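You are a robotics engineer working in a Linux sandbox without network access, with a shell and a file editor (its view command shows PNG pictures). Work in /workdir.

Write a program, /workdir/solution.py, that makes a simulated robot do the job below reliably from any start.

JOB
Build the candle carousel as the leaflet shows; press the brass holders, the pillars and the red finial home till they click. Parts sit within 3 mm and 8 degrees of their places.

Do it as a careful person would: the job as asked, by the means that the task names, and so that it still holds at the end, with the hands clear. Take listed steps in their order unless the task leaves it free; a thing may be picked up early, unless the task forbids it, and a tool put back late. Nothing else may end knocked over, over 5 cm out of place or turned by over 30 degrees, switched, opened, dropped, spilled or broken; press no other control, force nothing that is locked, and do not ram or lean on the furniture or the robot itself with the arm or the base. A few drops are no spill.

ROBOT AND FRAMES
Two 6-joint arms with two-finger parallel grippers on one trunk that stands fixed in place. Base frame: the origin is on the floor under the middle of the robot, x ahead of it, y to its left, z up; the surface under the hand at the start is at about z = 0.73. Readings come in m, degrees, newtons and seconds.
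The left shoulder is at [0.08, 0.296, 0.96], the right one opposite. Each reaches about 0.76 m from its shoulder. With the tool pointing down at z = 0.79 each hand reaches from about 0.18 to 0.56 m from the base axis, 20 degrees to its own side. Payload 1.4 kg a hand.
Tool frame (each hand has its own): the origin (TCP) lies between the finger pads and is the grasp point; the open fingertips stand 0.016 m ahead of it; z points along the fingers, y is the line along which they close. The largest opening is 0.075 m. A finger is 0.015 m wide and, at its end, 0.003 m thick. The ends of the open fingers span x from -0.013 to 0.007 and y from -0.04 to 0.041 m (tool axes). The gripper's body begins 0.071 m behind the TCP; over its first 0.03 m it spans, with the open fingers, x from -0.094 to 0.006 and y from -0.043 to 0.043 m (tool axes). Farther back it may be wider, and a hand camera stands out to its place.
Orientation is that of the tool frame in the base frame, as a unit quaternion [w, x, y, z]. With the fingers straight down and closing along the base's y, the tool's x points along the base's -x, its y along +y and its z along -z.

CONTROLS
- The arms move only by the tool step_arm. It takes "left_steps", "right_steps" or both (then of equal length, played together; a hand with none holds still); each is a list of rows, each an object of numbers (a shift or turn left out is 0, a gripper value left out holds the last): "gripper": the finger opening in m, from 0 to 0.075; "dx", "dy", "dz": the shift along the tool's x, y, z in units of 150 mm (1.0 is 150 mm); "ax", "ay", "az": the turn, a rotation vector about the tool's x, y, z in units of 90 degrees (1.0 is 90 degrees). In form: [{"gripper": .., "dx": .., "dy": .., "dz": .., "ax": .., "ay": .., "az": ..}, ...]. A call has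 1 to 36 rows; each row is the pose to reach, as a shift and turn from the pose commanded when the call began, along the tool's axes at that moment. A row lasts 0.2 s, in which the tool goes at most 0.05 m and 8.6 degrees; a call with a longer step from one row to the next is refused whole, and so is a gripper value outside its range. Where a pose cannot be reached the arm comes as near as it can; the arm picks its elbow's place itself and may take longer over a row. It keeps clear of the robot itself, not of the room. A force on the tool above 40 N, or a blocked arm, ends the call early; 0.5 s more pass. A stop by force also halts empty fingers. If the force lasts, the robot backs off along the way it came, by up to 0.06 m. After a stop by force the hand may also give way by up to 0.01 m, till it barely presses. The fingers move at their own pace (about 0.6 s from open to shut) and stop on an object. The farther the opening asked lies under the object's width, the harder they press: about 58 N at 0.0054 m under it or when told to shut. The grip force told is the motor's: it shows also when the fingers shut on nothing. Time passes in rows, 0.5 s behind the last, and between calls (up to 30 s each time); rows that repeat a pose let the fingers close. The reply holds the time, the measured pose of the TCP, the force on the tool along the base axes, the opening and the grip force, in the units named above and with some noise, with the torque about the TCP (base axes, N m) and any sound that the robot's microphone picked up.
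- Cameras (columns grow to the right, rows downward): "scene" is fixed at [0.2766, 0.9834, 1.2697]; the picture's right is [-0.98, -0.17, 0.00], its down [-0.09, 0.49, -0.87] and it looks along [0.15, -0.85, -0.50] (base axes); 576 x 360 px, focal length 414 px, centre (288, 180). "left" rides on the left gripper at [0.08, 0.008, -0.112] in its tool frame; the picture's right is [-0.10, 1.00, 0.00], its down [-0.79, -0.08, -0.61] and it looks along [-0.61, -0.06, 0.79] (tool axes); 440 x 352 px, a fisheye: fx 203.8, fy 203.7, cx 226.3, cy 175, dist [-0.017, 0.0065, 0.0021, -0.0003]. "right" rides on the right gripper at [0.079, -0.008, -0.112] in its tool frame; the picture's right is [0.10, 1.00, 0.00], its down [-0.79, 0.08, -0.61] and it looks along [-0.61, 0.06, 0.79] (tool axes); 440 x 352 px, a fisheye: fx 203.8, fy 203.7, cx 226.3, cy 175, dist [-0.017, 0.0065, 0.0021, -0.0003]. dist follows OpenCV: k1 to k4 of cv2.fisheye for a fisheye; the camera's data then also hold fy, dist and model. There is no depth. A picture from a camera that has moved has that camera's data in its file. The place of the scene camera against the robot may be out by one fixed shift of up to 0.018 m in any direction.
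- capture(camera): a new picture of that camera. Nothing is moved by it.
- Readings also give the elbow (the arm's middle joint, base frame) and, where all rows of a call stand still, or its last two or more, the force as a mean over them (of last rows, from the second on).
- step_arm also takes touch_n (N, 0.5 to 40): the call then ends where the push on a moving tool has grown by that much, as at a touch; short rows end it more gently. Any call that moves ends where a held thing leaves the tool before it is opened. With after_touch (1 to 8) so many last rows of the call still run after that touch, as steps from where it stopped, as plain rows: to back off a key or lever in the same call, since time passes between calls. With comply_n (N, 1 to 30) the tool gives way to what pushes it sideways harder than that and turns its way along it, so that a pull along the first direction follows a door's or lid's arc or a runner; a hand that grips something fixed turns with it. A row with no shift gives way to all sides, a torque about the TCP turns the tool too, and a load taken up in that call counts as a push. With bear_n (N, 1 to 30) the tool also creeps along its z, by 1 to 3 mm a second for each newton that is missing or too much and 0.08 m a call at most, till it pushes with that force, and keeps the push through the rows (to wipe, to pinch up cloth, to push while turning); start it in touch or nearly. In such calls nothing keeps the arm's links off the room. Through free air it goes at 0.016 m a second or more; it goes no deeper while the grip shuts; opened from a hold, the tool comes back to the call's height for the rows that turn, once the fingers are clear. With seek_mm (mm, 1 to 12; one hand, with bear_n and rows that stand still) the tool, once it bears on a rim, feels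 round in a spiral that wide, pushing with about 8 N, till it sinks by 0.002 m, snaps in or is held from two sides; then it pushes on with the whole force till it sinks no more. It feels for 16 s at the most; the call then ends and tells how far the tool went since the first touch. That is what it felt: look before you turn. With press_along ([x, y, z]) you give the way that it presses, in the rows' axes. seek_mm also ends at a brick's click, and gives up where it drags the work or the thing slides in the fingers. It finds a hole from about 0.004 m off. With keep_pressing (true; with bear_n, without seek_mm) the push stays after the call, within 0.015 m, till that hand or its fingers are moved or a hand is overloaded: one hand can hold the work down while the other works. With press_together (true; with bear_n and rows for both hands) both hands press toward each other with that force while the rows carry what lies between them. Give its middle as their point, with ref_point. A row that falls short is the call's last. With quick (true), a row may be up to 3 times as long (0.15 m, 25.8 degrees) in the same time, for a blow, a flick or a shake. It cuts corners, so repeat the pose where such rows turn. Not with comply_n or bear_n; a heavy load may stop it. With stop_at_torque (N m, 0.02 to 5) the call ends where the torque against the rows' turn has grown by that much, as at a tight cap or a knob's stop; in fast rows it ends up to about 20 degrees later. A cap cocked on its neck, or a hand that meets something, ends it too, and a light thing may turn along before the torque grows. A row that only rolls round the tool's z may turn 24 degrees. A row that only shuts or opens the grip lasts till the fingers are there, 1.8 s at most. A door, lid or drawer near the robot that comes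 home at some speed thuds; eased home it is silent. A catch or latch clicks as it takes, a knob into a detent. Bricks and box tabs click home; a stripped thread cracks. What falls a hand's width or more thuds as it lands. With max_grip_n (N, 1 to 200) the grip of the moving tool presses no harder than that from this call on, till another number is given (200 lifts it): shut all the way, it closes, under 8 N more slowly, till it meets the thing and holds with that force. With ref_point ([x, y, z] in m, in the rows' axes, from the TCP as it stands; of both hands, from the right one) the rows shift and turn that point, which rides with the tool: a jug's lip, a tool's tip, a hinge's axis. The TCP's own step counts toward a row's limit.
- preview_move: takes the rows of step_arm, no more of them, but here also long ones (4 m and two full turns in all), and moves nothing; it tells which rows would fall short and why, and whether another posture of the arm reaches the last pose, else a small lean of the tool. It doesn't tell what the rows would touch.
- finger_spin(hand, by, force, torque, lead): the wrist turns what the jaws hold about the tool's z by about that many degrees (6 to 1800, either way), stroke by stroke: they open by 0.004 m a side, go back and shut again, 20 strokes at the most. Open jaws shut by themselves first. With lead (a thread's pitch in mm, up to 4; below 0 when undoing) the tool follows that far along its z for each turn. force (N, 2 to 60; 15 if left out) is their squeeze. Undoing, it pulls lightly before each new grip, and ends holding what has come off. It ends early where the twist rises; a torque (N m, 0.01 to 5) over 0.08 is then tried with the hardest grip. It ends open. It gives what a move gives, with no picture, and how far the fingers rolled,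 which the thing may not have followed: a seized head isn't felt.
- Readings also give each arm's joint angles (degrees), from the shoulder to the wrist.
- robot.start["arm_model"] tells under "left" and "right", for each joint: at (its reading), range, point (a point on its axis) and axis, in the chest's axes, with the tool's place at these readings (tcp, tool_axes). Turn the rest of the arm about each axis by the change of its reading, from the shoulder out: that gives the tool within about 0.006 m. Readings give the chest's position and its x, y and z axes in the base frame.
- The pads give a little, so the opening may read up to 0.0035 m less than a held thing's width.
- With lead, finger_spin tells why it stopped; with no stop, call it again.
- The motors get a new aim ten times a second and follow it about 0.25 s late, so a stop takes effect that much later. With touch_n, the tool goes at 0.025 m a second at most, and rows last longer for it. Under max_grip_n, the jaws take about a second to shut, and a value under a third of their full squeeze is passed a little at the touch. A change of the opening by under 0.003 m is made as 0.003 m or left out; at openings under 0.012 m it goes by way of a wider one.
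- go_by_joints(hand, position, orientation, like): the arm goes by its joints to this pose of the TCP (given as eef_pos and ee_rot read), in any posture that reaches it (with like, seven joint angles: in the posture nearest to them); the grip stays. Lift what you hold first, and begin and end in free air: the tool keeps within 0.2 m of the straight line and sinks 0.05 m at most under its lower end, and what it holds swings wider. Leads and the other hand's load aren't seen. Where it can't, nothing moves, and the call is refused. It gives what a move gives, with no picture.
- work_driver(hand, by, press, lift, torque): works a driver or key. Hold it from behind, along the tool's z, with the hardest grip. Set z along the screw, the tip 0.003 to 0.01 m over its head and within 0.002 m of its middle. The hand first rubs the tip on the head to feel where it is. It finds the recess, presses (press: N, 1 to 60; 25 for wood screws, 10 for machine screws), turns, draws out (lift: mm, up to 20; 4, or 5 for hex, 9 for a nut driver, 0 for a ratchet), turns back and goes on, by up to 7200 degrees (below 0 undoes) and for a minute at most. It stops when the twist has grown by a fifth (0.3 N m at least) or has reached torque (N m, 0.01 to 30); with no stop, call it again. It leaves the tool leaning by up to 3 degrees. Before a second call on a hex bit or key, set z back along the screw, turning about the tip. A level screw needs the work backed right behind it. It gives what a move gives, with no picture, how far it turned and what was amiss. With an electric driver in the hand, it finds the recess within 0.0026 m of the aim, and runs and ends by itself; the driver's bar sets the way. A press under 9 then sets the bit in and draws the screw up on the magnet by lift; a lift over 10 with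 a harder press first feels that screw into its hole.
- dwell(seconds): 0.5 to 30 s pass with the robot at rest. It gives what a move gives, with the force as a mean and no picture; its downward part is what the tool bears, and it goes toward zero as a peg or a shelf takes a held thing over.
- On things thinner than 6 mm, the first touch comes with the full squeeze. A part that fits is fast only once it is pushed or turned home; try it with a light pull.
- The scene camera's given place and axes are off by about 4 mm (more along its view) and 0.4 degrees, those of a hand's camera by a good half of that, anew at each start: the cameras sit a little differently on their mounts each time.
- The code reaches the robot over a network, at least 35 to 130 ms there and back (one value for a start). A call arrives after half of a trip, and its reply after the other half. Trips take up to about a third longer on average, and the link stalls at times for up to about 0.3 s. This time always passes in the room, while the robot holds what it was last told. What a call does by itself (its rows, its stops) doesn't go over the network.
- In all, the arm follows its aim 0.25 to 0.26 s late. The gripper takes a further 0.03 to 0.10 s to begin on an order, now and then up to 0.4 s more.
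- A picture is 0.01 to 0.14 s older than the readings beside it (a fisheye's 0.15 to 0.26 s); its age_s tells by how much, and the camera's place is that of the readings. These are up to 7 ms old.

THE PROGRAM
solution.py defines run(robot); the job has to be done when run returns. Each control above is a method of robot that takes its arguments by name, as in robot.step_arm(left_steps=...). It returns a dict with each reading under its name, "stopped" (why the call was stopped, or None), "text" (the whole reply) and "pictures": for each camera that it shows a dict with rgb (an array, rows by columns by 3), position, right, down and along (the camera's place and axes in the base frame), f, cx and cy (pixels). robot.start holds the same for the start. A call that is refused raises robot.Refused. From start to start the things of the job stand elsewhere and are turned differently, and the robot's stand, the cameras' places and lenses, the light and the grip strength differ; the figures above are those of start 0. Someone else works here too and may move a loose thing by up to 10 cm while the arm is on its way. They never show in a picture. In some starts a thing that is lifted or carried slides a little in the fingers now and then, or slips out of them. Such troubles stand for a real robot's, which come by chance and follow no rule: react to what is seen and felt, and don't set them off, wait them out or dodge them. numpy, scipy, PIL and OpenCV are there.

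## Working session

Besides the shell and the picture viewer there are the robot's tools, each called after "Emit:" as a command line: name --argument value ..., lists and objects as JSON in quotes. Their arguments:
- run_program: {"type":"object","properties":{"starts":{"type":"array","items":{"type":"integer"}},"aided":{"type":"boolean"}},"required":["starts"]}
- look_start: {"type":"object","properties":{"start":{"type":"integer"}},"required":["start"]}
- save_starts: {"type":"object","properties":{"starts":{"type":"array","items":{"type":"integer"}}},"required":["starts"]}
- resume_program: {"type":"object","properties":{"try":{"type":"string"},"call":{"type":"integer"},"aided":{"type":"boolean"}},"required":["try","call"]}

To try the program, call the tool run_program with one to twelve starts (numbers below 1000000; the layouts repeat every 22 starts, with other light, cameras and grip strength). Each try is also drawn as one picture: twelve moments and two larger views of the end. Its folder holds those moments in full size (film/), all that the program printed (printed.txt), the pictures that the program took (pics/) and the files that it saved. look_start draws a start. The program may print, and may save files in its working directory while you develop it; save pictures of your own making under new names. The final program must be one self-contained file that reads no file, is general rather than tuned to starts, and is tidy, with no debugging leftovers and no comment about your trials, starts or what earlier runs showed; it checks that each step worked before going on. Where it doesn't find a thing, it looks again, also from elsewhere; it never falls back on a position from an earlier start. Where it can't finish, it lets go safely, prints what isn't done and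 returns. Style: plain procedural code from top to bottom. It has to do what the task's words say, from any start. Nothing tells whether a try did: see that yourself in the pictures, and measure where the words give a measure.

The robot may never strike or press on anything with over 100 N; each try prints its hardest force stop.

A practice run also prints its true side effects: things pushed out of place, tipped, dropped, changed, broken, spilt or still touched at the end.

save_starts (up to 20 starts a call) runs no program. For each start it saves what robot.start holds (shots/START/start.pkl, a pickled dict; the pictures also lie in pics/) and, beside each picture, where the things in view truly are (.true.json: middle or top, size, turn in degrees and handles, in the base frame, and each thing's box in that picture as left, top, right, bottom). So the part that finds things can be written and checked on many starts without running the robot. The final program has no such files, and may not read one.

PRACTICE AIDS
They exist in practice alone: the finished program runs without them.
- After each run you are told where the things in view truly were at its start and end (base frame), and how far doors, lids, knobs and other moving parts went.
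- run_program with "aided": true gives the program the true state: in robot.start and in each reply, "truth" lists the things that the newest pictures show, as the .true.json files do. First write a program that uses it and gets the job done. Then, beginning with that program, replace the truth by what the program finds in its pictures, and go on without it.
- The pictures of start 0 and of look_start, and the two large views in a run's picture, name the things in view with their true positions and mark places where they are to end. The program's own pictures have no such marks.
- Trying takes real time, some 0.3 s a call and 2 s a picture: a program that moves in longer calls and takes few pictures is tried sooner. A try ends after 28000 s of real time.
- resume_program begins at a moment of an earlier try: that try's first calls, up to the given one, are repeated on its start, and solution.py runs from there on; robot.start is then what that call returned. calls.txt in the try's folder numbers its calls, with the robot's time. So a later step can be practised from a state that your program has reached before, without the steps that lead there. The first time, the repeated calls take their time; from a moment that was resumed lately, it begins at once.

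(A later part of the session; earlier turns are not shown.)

```bash
cd /workdir && cat src/70_find* src/72_seek*
```

```text
# ---------------------------------------------------------------- finding the kit

def in_kit(x, y, z=0):
    return where('kit') @ pose(np.array([x, y, z]) / 1000)


def lay_out(T):
    """Enters the kit as it is packed."""
    WORLD.clear()
    add('kit', T)
    add('base', T, 'kit')
    add('crossbar', in_kit(118, -240, 12.5), 'kit')
    for i in range(4):
        add(f'candle {i}', in_kit(-145, -170 - 60 * i), 'kit')
    for i in range(2):
        add(f'pillar {i}', in_kit(25, -165 - 65 * i, 3), 'kit')


def guess_kit(view, count):
    """The poses within the robot's reach at which a plan of the kit matches a plan view of the picture best."""
    step, weights, scores, yaws = .005, np.array([1, .7, .25]), [], np.radians([0, -8, 8, -16, 16])
    X = np.dstack(np.meshgrid(np.arange(.07, .98, step), np.arange(-.75, .9, step), MAT + .008, indexing='ij'))
    seen = lookup(view['mask'], project(view, X)).astype(np.float32)
    picture = np.float32(lookup(view['colours'], project(view, X)) * weights * seen[..., None])
    P = np.dstack(np.meshgrid(np.arange(-46, 47) * step, np.arange(-90, 91) * step, 0, indexing='ij'))
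    plan = [b for b in SHAPES['kit'] + SHAPES['base'] if b['role'] != 'solid']
    colours = np.array([MATERIALS[b['colour']][:3] for b in plan] + [MATERIALS['table'][:3]]) * weights
    for yaw in yaws:
        Y = P @ turn(UP * yaw)
        used = np.float32((np.abs(Y[..., :2] + [.02, 0]) < [.195, .43]).all(2))
        model = np.float32(colours[cast(plan, 20 * UP, unit(Y.reshape(-1, 3) - 20 * UP))[1]].reshape(Y.shape) * used[..., None])
        n, both, squares, model_squares, *sums = [cv2.matchTemplate(np.ascontiguousarray(a), np.ascontiguousarray(b), cv2.TM_CCORR) for a, b in
                                                  [(seen, used), (picture, model), ((picture ** 2).sum(2), used), (seen, (model ** 2).sum(2))]
                                                  + [(picture[..., c], used) for c in range(3)] + [(seen, model[..., c]) for c in range(3)]]
        a, b = np.array(sums[:3]), np.array(sums[3:])
        spreads = np.maximum((n * squares - (a * a).sum(0)) * (n * model_squares - (b * b).sum(0)), 1e5)
        scores.append((n * both - (a * b).sum(0)) / np.sqrt(spreads) * np.minimum(n / 5000, 1) - .3 * abs(yaw))
    score, X, found = np.max(scores, 0), X[46:-46, 90:-90], []
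    for _ in range(count):
        i = np.unravel_index(score.argmax(), score.shape)
        found.append(pose((*X[i][:2], MAT)) @ spin(2, yaws[np.argmax(scores, 0)[i]]))
        score[norm(X - X[i]) < .07] = -2
    return found


# bearing from the shoulder, distance, tilt and yaw of poses that overlook the table (left arm; mirrored for the right)
OVERLOOKS = [(-35, .3, 12, -15), (0, .38, 22, 0), (-50, .23, 0, -10), (5, .19, 0, 0), (42, .28, 6, 10)]


def overlook(robot, hand, toward, reach, tilt, yaw):
    point = SHOULDER[hand] + reach * turn(UP * np.radians(SIDE[hand] * toward))[:, 0] + UP * (.05 if tilt > 10 else .025)
    return go(robot, hand, pointing(point, SIDE[hand] * yaw, tilt), WIDE)


def park(robot, hand):
    """Takes a hand out of the way; tells whether it is."""
    return norm(where(hand)[:3, 3] - SHOULDER[hand] - [.2, .035 * SIDE[hand], .025]) < .03 or overlook(robot, hand, 10, .2, 0, 10)


def make_room(robot, hand):
    """Parks the other hand, for which this one may have to step back first."""
    if not park(robot, OTHER[hand]) and not any(thing['parent'] == hand for thing in WORLD.values()):
        park(robot, hand)
        park(robot, OTHER[hand])


def look_down(robot, hand, point, swing=0, n=3000):
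    """A view from high above on a point of the table."""
    toward, point = bearing(hand, point), np.r_[point[:2], MAT]
    yaw = toward / 2 + SIDE[hand] * swing + RNG.uniform(-40, 40, n)
    places = apply(pose(SHOULDER[hand]) @ spin(2, np.radians(toward + RNG.uniform(-35, 35, n))), RNG.uniform((.16, 0, .025), (.42, 0, .05), (n, 1, 3)))
    T = pointing(places[:, 0], yaw, RNG.uniform(-20, 40, n))
    seen, Q = apply(inv(T @ ARM[hand]['mount']), point[None])[:, 0], inverse(hand, T)
    cost = (angle(seen, np.array([0, -.25, 1])) / 12) ** 2 + norm(seen) / .03 + ((yaw - toward / 2 - SIDE[hand] * swing) / 25) ** 2
    good = np.nonzero(leeway(Q) > 5)[0]
    good = good[np.argsort(cost[good])][:300]
    for i in good[room(hand, Q[good], own_balls(hand), obstacles(hand)) > .025][:4]:
        if go(robot, hand, T[i], WIDE):
            break
    return look(robot, hand, bare=ARM[hand]['opening'] > WIDE - .002)


def find_kit(robot, hand):
    """Ties an arm to the kit, and enters the kit if it is not known yet; returns the view that did it, or None."""
    known = 'kit' in WORLD
    for place in OVERLOOKS:
        overlook(robot, hand, *place)
        view = shoot(robot, hand, bare=True)
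        expected = view['T']
        for guess in guess_kit(view, 4) + ([where('kit')] if known else []):
            if not known:
                lay_out(guess)
            view['T'] = where('kit') @ inv(guess) @ expected
            for _ in range(2):
                locate(view, spread((12, 12, 7), 2.5), spread(.01, .01))
            say('  kit', hand, guess[:2, 3], 'fit %.2f' % view['fit'])  #D
            if view['fit'] > .45:
                if not known:
                    camera = inv(where('kit')) @ view['T']
                    kit = expected @ inv(camera)
                    lay_out(pose((*kit[:2, 3], MAT)) @ spin(2, rotvec(kit[:3, :3])[2]))
                    view['T'] = where('kit') @ camera
                learn(hand, error_gain(hand, ARM[hand]['true'], expected[:3, 3]), expected, view)
                return view
        if not known:
            WORLD.clear()
    return None


# ---------------------------------------------------------------- finding loose parts

# how a part may lie: degrees between its axis and the vertical
RESTS = {'holder': (0, 42, 105, 180), 'fir': (0, 90, 101), 'finial': (0, 90, 114), 'candle': (0, 90), 'pillar': (0, 90),
         'turntable': (0, 29, 42, 108), 'fan': (0,), 'crossbar': (0,), 'base': (0,)}
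SHADES = np.array([[.5, -.5, 0], [.5, .5, .35], [0, 0, 1]])


def shown(kind):
    return [body for body in SHAPES[kind] if body['role'] in VISIBLE]


def middle(name):
    return apply(where(name), apply(SHAPES[WORLD[name]['kind']][0]['T'], SHAPES[WORLD[name]['kind']][0]['middle']))


def resting(kind, R):
    """How high a part's origin lies above the ground when it is turned by R."""
    if kind == 'crossbar':
        return 0 * R[..., 2, 2]
    r, z = np.vstack([body['profile'] for body in shown(kind) if 'profile' in body]).T
    return (r * norm(R[..., :2, 2])[..., None] - z * R[..., 2, 2, None]).max(-1)


def grounds(X):
    """The heights of table, mat and base, each with the mask of the points X that may rest on it."""
    x, y, _ = apply(inv(where('kit')), X).T
    off_mat = np.maximum(np.abs(x + .02) - .17, np.abs(y) - .4)
    off_base = norm(X[:, :2] - where('base')[:2, 3]) - .108
    on_table = (x > -.245) & (x < .19) & (y < .455) & (y > -.58)
    return [(TABLE, on_table & (off_mat > -.003)), (MAT, (off_mat < .015) & (off_base > 0)), (MAT + .02, off_base < .005)]


def evidence(view, without):
    """For each material, from -1 to 1: how much more each pixel looks like it than like the known scene; and that scene's depth."""
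    y, x = np.mgrid[:224:2, :view['mask'].shape[1]:2]
    scene, names = bodies(VISIBLE, without) + [b for b in bodies(('solid',)) if b['colour'] == 'room'], list(MATERIALS)
    depth, index = cast(scene, view['T'][:3, 3], rays(view, np.column_stack([x.ravel(), y.ravel()]) + .5))
    label = np.array([-1 if b['role'] == 'solid' else names.index(b['colour']) for b in scene] + [names.index('room')])[index]
    depth, label = [a.reshape(x.shape).repeat(2, 0).repeat(2, 1) for a in (depth, label)]
    colours, usable = view['colours'][:224], (view['mask'][:224] > 0) & (label >= 0)
    mat = usable & (label == 0)
    shades = (colours - np.median(colours[mat] if mat.any() else colours.reshape(-1, 3), 0)) @ SHADES.T
    like = [(1 + (((shades - SHADES @ m[:3]) / m[3:]) ** 2).sum(2) / 5) ** -4 / np.prod(m[3:]) for m in MATERIALS.values()]
    for name, weight in (('white', 8000), ('rack', 1500)):
        like[names.index(name)] += weight * (view['image'][:224].min(2) > 230)
    known = sum((cv2.dilate(np.float32(label == i), np.ones((3, 3))) + .05) * p for i, p in enumerate(like)) + 1
    return {name: np.float32((1.05 * p - known) / (.95 * p + known) * usable) for name, p in zip(names, like)}, depth


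def sightings(kind, views, proofs, count):
    """The likeliest places of the middles of parts of this kind, by the colour of their main body."""
    body, step = shown(kind)[-1 if kind == 'fan' else 0], .004
    x, y = np.meshgrid(np.arange(-.27, .2, step), np.arange(-.58, .48, step), indexing='ij')
    X = apply(where('kit'), np.column_stack([x.ravel(), y.ravel(), 0 * x.ravel()]))
    width = .06 if kind == 'fan' else .5 * norm(body['size'][::2]) if kind == 'crossbar' else .7 * body['profile'][:, 0].max()
    options = []
    for height in (0, .013, .03):
        total, seen = 0, .7
        for view, (proof, _) in zip(views, proofs):
            uv = project(view, (X + UP * height).reshape(x.shape + (3,)))
            total += lookup(np.pad(np.maximum(proof[body['colour']], 0), ((0, 1), (0, 0))), uv)
            seen += lookup(view['mask'], uv)
        options.append(cv2.GaussianBlur(np.float32(total / seen), (0, 0), .7 * width / step).ravel())
    score, found = np.max(options, 0) - 2 * ~np.any([ok for _, ok in grounds(X)], 0), []
    while len(found) < count and score.max() > .03:
        i = score.argmax()
        found.append(X[i] + UP * (0, .013, .03)[np.argmax(options, 0)[i]])
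        score[norm(X - X[i]) < width + .018] = -2
    return found


def match(kind, views, proofs, point, radius):
    """Lays each way in which the part may rest near a point over the views; returns scores and poses, best first."""
    parts, turns = shown(kind), {'fan': range(0, 36, 6), 'crossbar': range(0, 180, 6)}.get(kind, range(0, 360, 15))
    R = np.array([spin(2, np.radians(a)) @ spin(1, np.radians(t)) for t in RESTS[kind] for a in (turns if t % 180 or kind in ('fan', 'crossbar') else [0])])
    centre = SHAPES[kind][0]['middle']
    reach = max(norm(apply(b['T'], b['middle']) - centre) + b['reach'] for b in parts[:3])
    x, y = np.meshgrid(*[np.linspace(-radius, radius, 21)] * 2)
    X = point * [1, 1, 0] + np.column_stack([x.ravel(), y.ravel(), 0 * x.ravel()])
    X = np.vstack([X[ok] + UP * z for z, ok in grounds(X)])
    if not len(X):
        return []
    T = pose(UP * resting(kind, R[:, :3, :3])[:, None] - apply(R, centre[None])[:, 0] * [1, 1, 0]) @ R
    heights, total, area = apply(T, centre[None])[:, 0], np.zeros((len(T), len(X))), np.zeros(len(T))
    for view, (proof, depth) in zip(views, proofs):
        eye, at = view['T'][:3, 3], project(view, point)
        scale = 1.1 * view['f'][0] / norm(point - eye)
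        if not lookup(cv2.dilate(view['mask'], np.ones((9, 9))), at[None]):
            continue
        pixel = max(reach * scale / 24, .7)
        inner, outer = [np.arange(-n, n + 1) * pixel for n in (int(reach * scale / pixel) + 2, int((reach + 1.5 * radius + .03) * scale / pixel) + 4)]
        D, uv = rays(view, at + np.dstack(np.meshgrid(inner, inner)).reshape(-1, 2)), at + np.dstack(np.meshgrid(outer, outer))
        open_ = lookup(np.float32(depth > norm(point - eye) - .015), uv) * (np.abs(uv - view['centre']) < [220, 175]).all(2) * (uv[..., 1] < 223)
        patches = {b['colour']: np.float32(lookup(proof[b['colour']], uv) * open_) for b in parts}
        for i in range(len(T)):
            _, index = cast([dict(b, T=pose(point - heights[i]) @ T[i] @ b['T']) for b in parts], eye, D)
            label = np.array([b['colour'] for b in parts] + [''])[index].reshape(len(inner), -1)
            scores = sum(cv2.matchTemplate(patch, np.float32(label == colour), cv2.TM_CCORR) for colour, patch in patches.items())
            total[i] += lookup(scores, (project(view, X + heights[i]) - at) / pixel + (len(scores) - 1) / 2)[:] * pixel ** 2
            area[i] += (index >= 0).sum() * pixel ** 2 * (lookup(view['mask'], uv) * open_)[len(scores) // 2:, len(scores) // 2:][:len(inner), :len(inner)][label != ''].mean()
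    best = total.argmax(1)
    return sorted([(total[i, j] / (np.median(area) + 30), pose(X[j]) @ T[i]) for i, j in enumerate(best)], key=lambda item: -item[0])


def cover(name, views, proofs):
    """How well the colours within the thing's outline agree with it: the sum over its pixels in plain sight, and their number."""
    parts, total, area = [b for b in bodies(VISIBLE) if b['names'][0] == name], 0, 0
    for view, (proof, depth) in zip(views, proofs):
        size = int(1.2 * view['f'][0] * max(norm(apply(b['T'], b['middle']) - middle(name)) + b['reach'] for b in parts) / norm(middle(name) - view['T'][:3, 3]))
        offsets = np.arange(-size, size + 1, 1 + size // 40)
        uv = (project(view, middle(name)).round() + np.dstack(np.meshgrid(offsets, offsets)).reshape(-1, 2)).astype(int)
        uv = uv[(uv >= 0).all(1) & (uv < depth.shape[::-1]).all(1)]
        t, index = cast(parts, view['T'][:3, 3], rays(view, uv))
        seen = (t < depth[uv[:, 1], uv[:, 0]]) & (view['mask'][uv[:, 1], uv[:, 0]] > 0)
        total += sum(proof[b['colour']][uv[:, 1], uv[:, 0]][seen & (index == i)].sum() for i, b in enumerate(parts)) * (1 + size // 40) ** 2
        area += seen.sum() * (1 + size // 40) ** 2
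    return total, area


def face_holes(name, views, period):
    """Turns a thing about its axis to where its holes are darkest and the firs on it greenest."""
    T, holes, scores = where(name), SHAPES[WORLD[name]['kind']][0]['holes'], []
    firs = [other for other in WORLD if WORLD[other]['parent'] == name and WORLD[other]['kind'] == 'fir']
    turns = np.radians(np.arange(-period / 2, period / 2, 2))
    for a in turns:
        put(name, T @ spin(2, a))
        X, score = apply(where(name), holes[:, :3]), 0
        for view in views:
            around = project(view, X[:, None] + np.vstack([np.zeros(3), 1.9 * holes[0, 3] * ring(1, 1)[0] @ T[:3, :3].T]))
            light = lookup(view['colours'], around)[..., 2]
            score += np.sum(np.clip(np.sort(light[:, 1:], 1)[:, 1] - light[:, 0], 0, .5) * lookup(view['mask'], around[:, 0]))
            for fir in firs:
                uv = project(view, apply(where(fir), UP * np.array([[.02], [.034], [.046]])))
                score += np.mean(np.clip(lookup(view['colours'], uv) @ [-1, 1, 0], 0, 1) * lookup(view['mask'], uv))
        scores.append(score)
    put(name, T @ spin(2, turns[np.argmax(np.convolve(scores, [1, 2, 1], 'same') - .15 * np.abs(turns))]))


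def examine(name, views, guesses, doubt=None):
    """Measures a part from each of some guesses at its pose and keeps the best, with its lead over the best that lies otherwise.
    Tells whether edges and colours agree with that."""
    thing, proofs, results = WORLD[name], [evidence(view, (name,)) for view in views], []
    for T in guesses:
        put(name, T)
        shift = (3, 3, 4 if thing['kind'] == 'turntable' and len(views) > 1 else 1)
        free = {name: spread(shift, (.8, .8, 4) if abs(T[2, 2]) > .99 else (2.5, 2.5, 7)) if doubt is None else doubt}
        share = fit(free, views, wide=True)
        if thing['kind'] == 'turntable':
            face_holes(name, views, 120)
            share = fit(free, views)
        results.append((share - .1 * (T[2, 2] < -.9),) + cover(name, views, proofs) + (where(name),))
    scale = np.median([area for _, _, area, _ in results]) + 30
    scores = [share + .5 * total / scale for share, total, _, _ in results]
    share, total, area, T = results[np.argmax(scores)]
    put(name, T)
    thing['lead'] = max(scores) - max([score for score, result in zip(scores, results) if angle(result[3][:3, 2], T[:3, 2]) > 25], default=0)
    say('   examine', name, len(views), 'lead %.2f' % thing['lead'], ' '.join('t%.0f:%.2f+%.2f' % (angle(r[3][:3, 2], UP), r[0], r[1] / scale) for _, r in sorted(zip(scores, results), key=lambda x: -x[0])[:4]))  #D
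    return min(share, total / (area + 30)) > .15 and share + total / (area + 30) > .6


def distinct(matches, count):
    """The best matches for each way of resting, up to `count` of each that differ clearly in their heading."""
    kept = []
    for score, T in matches:
        alike = [other for other in kept if abs(other[2, 2] - T[2, 2]) < .01]
        if len(alike) < count and score > matches[0][0] - .3 and all(angle(T[:3, 2], other[:3, 2]) > 30 for other in alike):
            kept.append(T)
    return kept


def nearest(views, point, count):
    """The indices of the nearest views that show a point."""
    showing = [i for i, view in enumerate(views) if lookup(view['mask'], project(view, point[None]))[0]]
    return sorted(showing, key=lambda i: norm(views[i]['T'][:3, 3] - point))[:count]


def leash(kind):
    """How far from a sighting a part's middle may lie."""
    return .035 if kind in ('fan', 'turntable', 'crossbar', 'pillar', 'base') else .018


def spot(names, views):
    """Enters those of the missing parts that the views show."""
    for kind in dict.fromkeys(name.split()[0] for name in names):
        missing, proofs, found = [name for name in names if name.split()[0] == kind], [evidence(view, ()) for view in views], []
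        for point in sightings(kind, views, proofs, len(missing) + 3):
            near = nearest(views, point, 3)
            found.append((match(kind, [views[i] for i in near], [proofs[i] for i in near], point, leash(kind)), [views[i] for i in near]))
        for matches, near in sorted([item for item in found if item[0] and item[0][0][0] > .1], key=lambda item: -item[0][0][0]):
            point = apply(matches[0][1], SHAPES[kind][0]['middle'])
            if missing and all(norm(middle(other) - point) > .02 for other in WORLD if WORLD[other]['kind'] == kind):
                add(missing[0], matches[0][1])
                if examine(missing[0], near, distinct(matches, 2)):
                    WORLD[missing.pop(0)]['views'] = near
                else:
                    del WORLD[missing[0]]


def still_there(name, view):
    """Checks and refines a part's pose with a close view, and with the earlier ones if it has not moved."""
    thing, before, point = WORLD[name], where(name), middle(name)
    views, guesses = [view], [before]
    if not thing['parent']:
        matches = match(thing['kind'], views, [evidence(view, (name,))], point, .018)
        if not matches or matches[0][0] < .2:
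            return False
        stayed = norm(apply(matches[0][1], SHAPES[thing['kind']][0]['middle']) - point) < .014
        views += [old for old in thing['views'] if stayed and norm(old['T'][:3, 3] - view['T'][:3, 3]) > .04][:3]
        guesses = guesses * (len(views) > 1) + distinct(matches, 3)
    if examine(name, views, guesses):
        thing['views'] = views
        return True
    put(name, before)
    return False


def hidden(name, view):
    """Whether most of a part is out of a view's sight."""
    X, eye = apply(where(name), load_balls(WORLD[name]['kind'])[:, :3]), view['T'][:3, 3]
    shown = (cast(bodies(VISIBLE, [name]), eye, unit(X - eye))[0] > norm(X - eye)) * lookup(view['mask'], project(view, X))
    return WORLD[name]['kind'] != 'fan' and shown.mean() < .5


def look_closer(robot, name):
    """Checks a loose part with a close view from a new side."""
    point, views = middle(name), WORLD[name]['views']
    hand = min(SIDE, key=lambda h: norm(point - SHOULDER[h]))
    make_room(robot, hand)
    watch(robot, hand, point[None], point - (views[0]['T'] if views else where(hand))[:3, 3])
    view = look(robot, hand, bare=True)
    return still_there(name, view) or hidden(name, view)


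PARTS = ['fan', 'turntable', 'crossbar'] + [f'{kind} {i}' for kind, n in (('pillar', 2), ('fir', 3), ('holder', 4), ('candle', 4)) for i in range(n)] + ['finial']
SURVEY = [('left', -120, 120), ('left', -90, 340), ('right', -120, -110), ('right', -60, -370)]


def survey(robot, views=(), near=None):
    """Looks over the table until every part is known; if given, first around the point `near`. Tells whether all are."""
    views = list(views)
    for attempt in range(3):
        places = [(hand, in_kit(x + 40 * attempt, y + 50 * (0, 1, -1)[attempt])[:3, 3]) for hand, x, y in SURVEY]
        if near is not None and not attempt:
            hand = min(SIDE, key=lambda h: norm(near - SHOULDER[h]))
            places = [(hand, near + [0, y, 0]) for y in (-.06, .06)]
        for hand, point in places:
            make_room(robot, hand)
            views.append(look_down(robot, hand, point, 25 * (0, 1, -1)[attempt]))
        spot([name for name in PARTS if name not in WORLD], views)
        if all(name in WORLD for name in PARTS):
            return True
    return False
```

```bash
cd /workdir && cat src/80_plan* src/87_turn* src/90_run*
```

```text
# ---------------------------------------------------------------- choosing how to hold a part

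PAD = np.array([-.002, 0, .008])
# in mm: the width between the pads, the opening to come and go with, the places along the part to hold it by, and how deep it sits in its seat
GRIPS = {'holder': (21.4, 40, (21, 24), 9), 'pillar': (17.6, 32, (62, 82, 117), 11), 'turntable': (7, 32, (100, 130), 23.5),
         'fir': (26, 39, (20, 24), 7), 'candle': (14, 28, (38, 48), 16), 'crossbar': (25, 36, (-68, -26, 0, 18, 26, 68), 58),
         'fan': (30, 44, (27, 30), 40), 'finial': (19.6, 33, (9, 12, 15), 9)}
# the rests on which a part may be laid down for a new grip
LAYS = {'holder': (42, 105), 'fir': (90,), 'finial': (0, 90), 'candle': (90,), 'pillar': (90,), 'turntable': (29,), 'fan': (0,), 'crossbar': (0,)}
REGRIP = 1.6  # the cost of laying a part down for a better grip
TUMBLE = 12  # the cost of laying it down anyhow, to see how it comes to rest


def likes(kind):
    """The turns about its axis that leave a part alike."""
    return spin(2, np.radians(range(0, 360, {'turntable': 120, 'crossbar': 180}.get(kind, 10))))


@functools.cache
def holds(kind):
    """The ways to hold a part, as tool poses in its frame."""
    width, _, places, _ = GRIPS[kind]
    if kind == 'crossbar':
        return np.array([pose((0, y / 1000, .005)) @ spin(1, np.radians(across)) @ pointing(np.zeros(3), 90, along) @ pose(-PAD - UP * less)
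                         for y in places for along in range(-32, 49, 8) for across in range(-36, 37, 6) for less in (.002, .004, .0065)])
    yaws, shallow, palm = (range(0, 120, 12), (0,), .015) if kind == 'turntable' else ((0,), (0, .003), .004)
    limit = 175 if kind in ('finial', 'fir') else 119
    G = np.array([pointing(UP * s / 1000, yaw, tilt) @ pose(-PAD - UP * less) for s in places for tilt in range(-limit, limit + 1, 7) for yaw in yaws for less in shallow])
    balls = hand_balls(width / 1000)
    X = apply(G, balls[:, :3]).reshape(-1, 3)
    gap = np.min([distance(body, X) for body in SHAPES[kind] if 'profile' in body], 0).reshape(len(G), -1) - balls[:, 3]
    by_flange = [pointing(UP * .0107, 0, tilt) @ pose(-PAD) for tilt in range(-175, 180, 10) if kind == 'holder' and abs(tilt) > 50]
    return np.array([*G[(gap > np.where(balls[:, 2] < -.07, palm, -.0007)).all(1)], *by_flange])


def awkward(kind, G):
    """How ill the holds G suit the seating of a part."""
    lean = np.degrees(np.arctan2(-G[:, 2, 0], -G[:, 2, 2]))
    pad = apply(G, PAD[None])[:, 0]
    shallow = np.abs(pad[:, 2] - .005) if kind == 'crossbar' else norm(pad[:, :2])
    return (lean / np.where(lean > 0, 50, 32)) ** 2 + (G[:, 2, 1] / .45) ** 2 + (norm(pad) / .14) ** 2 + 80 * shallow


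def backed(T, distance):
    return T @ pose((0, 0, -distance))


def strain(hand, name, T, rise):
    """How tight it is for the open hand to reach the tool poses T along its fingers, and to rise from them; infinite where it cannot."""
    shape, T, give = T.shape[:-2], T.reshape(-1, 4, 4), min(WORLD[name]['boldness'], 3)
    cost, live = np.full(len(T), np.inf), np.nonzero(T[:, 2, 2] < -.2)[0]
    live = live[leeway(inverse(hand, T[live])) + give > 2]
    T = T[live]
    Q = inverse(hand, np.array([T, backed(T, .02), backed(T, .05), pose(UP * rise / 2) @ T, pose(UP * rise) @ T]))
    slack, gap = leeway(Q).min(0) + give, np.full(len(live), .015)
    scene, balls = obstacles(hand, [name], False), hand_balls(GRIPS[WORLD[name]['kind']][1] / 1000)
    for q in Q:
        good = (slack > 2) & (gap > .0005)
        gap[good] = np.minimum(gap[good], room(hand, q[good], balls, scene, .007 - .002 * give, .015) + .0008 * give)
    good = (slack > 2) & (gap > .0005)
    stretch = np.maximum(62 - np.degrees(Q[0, good, 2]), 0) / 25
    cost[live[good]] = (.003 / (gap[good] + .001)) ** 2 + (4 / slack[good]) ** 2 + stretch ** 2
    return cost.reshape(shape)


def seating(hand, name, G, seats):
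    """For each hold: the cost of the best way to seat the part, and the part's pose then."""
    kind = WORLD[name]['kind']
    goals = (np.array(seats)[:, None] @ likes(kind)).reshape(-1, 4, 4)
    cost = strain(hand, name, goals @ G[:, None], GRIPS[kind][3] / 1000 + .014)
    return cost.min(1) + awkward(kind, G), goals[cost.argmin(1)]


def free_rests(name, G=None, n=3000):
    """Poses in which the part could lie on the mat, clear of all else; given a hold, those in which that hold points down."""
    kind, headings = WORLD[name]['kind'], RNG.uniform(-180, 180, n)
    if G is None:
        R, lift = spin(2, np.radians(headings)) @ spin(1, np.radians(RNG.choice(LAYS[kind], n))), 0
    else:
        R, lift = pointing(np.zeros(3), headings / 3, RNG.uniform(0, 35, n)) @ pose(R=G[:3, :3].T), RNG.uniform(0, .012, n)
    T = where('kit') @ pose(np.column_stack([RNG.uniform(-.16, .05, n), RNG.uniform(-.36, .36, n), resting(kind, R[:, :3, :3]) + lift])) @ R
    balls = load_balls(kind)
    X = apply(T, balls[:, :3]).reshape(-1, 3)
    gap = np.min([distance(b, X) for b in bodies(('seen', 'solid'), [name]) if b['colour'] != 'mat'], 0).reshape(n, -1) - balls[:, 3]
    on_mat = (np.abs(apply(inv(where('kit')), X)[:, :2] + [.02, 0]) < [.16, .39]).all(1).reshape(n, -1)
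    return T[((gap > .018) & on_mat).all(1)][:max(45000 // len(holds(kind)), 40)]


def laying(hand, name, G, rests):
    """The cost of the hand at each rest with each hold, and the part's pose then."""
    goals = rests[:, None] @ spin(2, np.radians([0, 180] if WORLD[name]['kind'] != 'turntable' else [0, 120, 240]))
    cost = strain(hand, name, goals @ G[:, None, None], .03)
    return cost.min(2), goals[np.arange(len(rests)), cost.argmin(2)]


def detours(name, seats):
    """Rests for the part, each with the cost of seating it from there."""
    rests, G = free_rests(name), holds(WORLD[name]['kind'])
    direct, at_rest = [np.concatenate([costs(hand, name, G, goals)[0] for hand in SIDE]) for costs, goals in ((seating, seats), (laying, rests))]
    onward = direct
    for _ in range(2):
        values = (at_rest + onward[:, None]).min(0) + REGRIP
        onward = np.minimum(direct, (at_rest + values).min(1))
    return rests[np.isfinite(values)], values[np.isfinite(values)]


def choose(hand, name, G, seats, detour):
    """For each hold: the cost of the rest of the work, the pose to bring the part to, and whether that is its seat."""
    cost, goals = seating(hand, name, G, seats)
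    if detour is None or not len(detour[0]):
        return cost, goals, np.full(len(G), True)
    lay, poses = laying(hand, name, G, detour[0])
    best, ways = (lay + detour[1]).argmin(1), np.arange(len(G))
    via = lay[ways, best] + detour[1][best]
    return np.minimum(cost, via), np.where((cost <= via)[:, None, None], goals, poses[ways, best]), cost <= via


def plan(name, seats, detour=None):
    """The best way to take a loose part: its cost, the hand and the tool's pose."""
    kind, options = WORLD[name]['kind'], [(np.inf, None, None)]
    for hand in SIDE:
        T = where(name) @ likes(kind) @ holds(kind)[:, None]
        take = strain(hand, name, T, .04)
        for tried in WORLD[name]['tried']:
            take += 1.5 * np.exp(-(angle(T[..., :3, 1] * np.sign(T[..., :3, 1] @ tried[:3, 1])[..., None], tried[:3, 1]) + angle(T[..., :3, 2], tried[:3, 2])) / 25)
        ways = np.nonzero(np.isfinite(take.min(1)))[0]
        if len(ways):
            cost = take[ways].min(1) + np.minimum(choose(hand, name, holds(kind)[ways], seats, detour)[0], TUMBLE)
            way = ways[cost.argmin()]
            options.append((cost.min(), hand, T[way, take[way].argmin()]))
    return min(options, key=lambda option: option[0])


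# ---------------------------------------------------------------- turning the turntable

def azimuth(point):
    """Degrees about the spindle, from the side that faces the robot."""
    x, y = where('turntable')[:2, 3] - point[:2]
    return np.degrees(np.arctan2(y, x))


def strokes(wanted):
    """Ways to turn the turntable by its spindle, best first: the hand, its poses and the turn they give."""
    foot, yaws, found = where('turntable')[:3, 3], np.arange(-70, 71, 5) * np.sign(wanted), []
    for hand in SIDE:
        for lean in (25, 35, 45, 55):
            T = pointing(foot + UP * .133, yaws, lean) @ pose(-PAD + UP * .002)
            cost = strain(hand, 'turntable', T, .005)
            for count in range(2, min(int(round(abs(wanted) / 5)), 24) + 1):
                for first in range(len(yaws) - count):
                    worst = cost[first:first + count + 1].max()
                    if worst < 3:
                        found.append((worst - count / 8, hand, T[first:first + count + 1], 5 * count * np.sign(wanted)))
    return [way[1:] for way in sorted(found, key=lambda way: way[0])]


def turn_spindle(robot, hand, T, turned):
    """One stroke: takes the spindle lightly at the first of the poses T and lets go at the last."""
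    make_room(robot, hand)
    if not go(robot, hand, backed(T[0], .05), WIDE):
        return False
    follow_turntable([look(robot, hand, bare=True)])
    top = apply(where('turntable'), UP * .133) - where('turntable')[:3, 3]
    start = pose(.6 * top * [1, 1, 0]) @ T[0]
    glide(robot, hand, start, opening=.04)
    settle(robot, hand, PAD, apply(start, PAD), np.array([.0025, .0025, .004]), 2)
    grip(robot, hand, 0, 5)
    say('  spindle', hand, 'opening %.1f' % (ARM[hand]['opening'] * 1000), 'F', ARM[hand]['force'])  #D
    if holding(hand, 'turntable'):
        foot, before = pose(where('turntable')[:3, 3]), where(hand)
        arc = foot @ spin(2, np.radians(np.linspace(0, turned, len(T)))) @ inv(foot) @ before
        drive(robot, hand, ease(inverse(hand, arc), .008))
        put('turntable', where('turntable') @ spin(2, change(before, where(hand))[5]))
        say('  turned %.0f' % D(change(before, where(hand))[5]), 'miss', mm(change(arc[-1], where(hand))).round(1), 'F', ARM[hand]['force'])  #D
    grip(robot, hand, .04)
    glide(robot, hand, backed(where(hand), .06), .014)
    grip(robot, hand, WIDE)
    follow_turntable([look(robot, hand, touched=True)])
    rekeep(1)  #D
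    return True


def bring_hole(robot):
    """Turns the turntable until an empty hole faces the robot."""
    for _ in range(5):
        at = min([azimuth(seat_pose(seat)[:3, 3]) for seat in free_seats('fir')], key=abs)
        say('  hole at %.0f' % at)  #D
        if abs(at) < 20 or not any(turn_spindle(robot, *way) for way in strokes(-at)[:40:8]):
            return


# ---------------------------------------------------------------- the job

SPINDLE = 6  # mm from the mat to the seated spindle's foot


def free_seats(kind):
    """The seats for this kind of part that are still empty, the farthest from the robot first."""
    seats = {'holder': [('base', (x, y, 11.5)) for x, y in HOLDER_HOLES],
             'pillar': [('base', (x, y, 9)) for x, y in PILLAR_HOLES],
             'turntable': [('base', (0, 0, SPINDLE))],
             'fir': [('turntable', (float(x), float(y), 27)) for x, y in FIR_HOLES],
             'candle': [('base', (x, y, 24.2)) for x, y in HOLDER_HOLES],
             'crossbar': [('base', (0, 0, 135))],
             'fan': [('turntable', (0, 0, 146))],
             'finial': [('turntable', (0, 0, 177))]}[kind]
    taken = [thing['seat'] for thing in WORLD.values() if thing['seated']]
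    return sorted([seat for seat in seats if seat not in taken], key=lambda seat: seat_pose(seat)[0, 3] * (1 if kind == 'fir' else -1))


def carry(robot, hand, name, seat, goals, detour):
    """Brings the held part to its seat, or to a rest from which it can be taken better."""
    for attempt in range(4):
        if name not in WORLD or WORLD[name]['parent'] != hand:
            return
        if not holding(hand, name):
            break
        make_room(robot, hand)
        if WORLD[name]['seat']:
            insert(robot, hand, name, seat, squared(name, seat, 0))
            continue
        square_up(name, where(hand))
        G = inv(WORLD[name]['T'])[None]
        cost, goal, final = choose(hand, name, G, goals, detour)
        if cost[0] > 6:
            cost, goal, final = choose(hand, name, G, goals, detours(name, goals))
        say('  carry', name, 'cost %.1f' % cost[0], 'to seat' if final[0] else 'to rest')  #D
        if not np.isfinite(cost[0]) or attempt == 3:
            break
        if final[0]:
            insert(robot, hand, name, seat, goal[0])
        elif not lay_down(robot, hand, name, goal[0]):
            detour = detours(name, goals)
    if name in WORLD and WORLD[name]['parent'] == hand:
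        put_away(robot, hand, name)


def put_away(robot, hand, name):
    """Lays a held part down wherever that is easiest: on one of its rests, else anyhow, else right below the hand."""
    G = inv(WORLD[name]['T'])
    say('  put away', name, holding(hand, name))  #D
    for hold in (None, G):
        cost, goals = laying(hand, name, G[None], free_rests(name, hold))
        for i in np.argsort(cost[0])[:3]:
            if holding(hand, name) and np.isfinite(cost[0, i]) and lay_down(robot, hand, name, goals[0, i]):
                return
    if holding(hand, name):
        Q = straight(hand, where(hand), raised(where(hand), TABLE - where(hand)[2, 3]), 100)
        free = np.cumprod((room(hand, Q, own_balls(hand), obstacles(hand)) > .001) & (leeway(Q) > 0)).sum()
        drive(robot, hand, ease(np.vstack([ARM[hand]['true'], Q[:free + 1]]), .008))
        let_go(robot, hand, name, None)
    lose(robot, name)


def build(robot, kind):
    """Seats all parts of a kind; tells whether that is done."""
    for _ in range(8 + 5 * len(free_seats(kind))):
        if not free_seats(kind):
            break
        checkpoint(kind)  #D
        names = [name for name in PARTS if name.split()[0] == kind and name in WORLD and not WORLD[name]['seated']]
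        if not names:
            survey(robot)
            continue
        names = [name for name in names if WORLD[name]['seat']][:1] or names
        if kind == 'fir' and not WORLD[names[0]]['seat']:
            bring_hole(robot)
        seat = WORLD[names[0]]['seat'] or free_seats(kind)[0]
        goals = [seat_pose(seat) @ spin(2, np.radians(a)) for a in ((-15, 0, 15, 30) if kind == 'turntable' else (0,))]
        cost, name = min((plan(name, goals)[0], name) for name in names)
        detour = detours(name, goals) if cost > 2.8 and not WORLD[name]['seat'] else None
        if detour is not None:
            cost, name = min((plan(name, goals, detour)[0], name) for name in names)
        say(kind.upper(), name, np.round(seat[1]), 'cost %.1f' % cost)  #D
        if np.isfinite(cost):
            hand = take(robot, name, goals, detour)
            if hand:
                carry(robot, hand, name, seat, goals, detour)
            continue
        for name in names:
            say('  no plan', name, rel(name))  #D
            WORLD[name]['boldness'] += 1
            if not look_closer(robot, name) and not WORLD[name]['seat']:
                lose(robot, name)
    return not free_seats(kind)


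def run(robot):
    wake(robot)
    views = [find_kit(robot, hand) for hand in SIDE]
    if not all(views):
        print('Not done: the kit was not found.')
        return
    survey(robot, views)
    assemble(robot)


def assemble(robot):
    for kind in ('holder', 'pillar', 'turntable', 'fir', 'candle', 'crossbar', 'fan', 'finial'):
        if not build(robot, kind):
            print(f'Not done: the {kind} step and those after it.')
            break
    for hand in SIDE:
        park(robot, hand)
```

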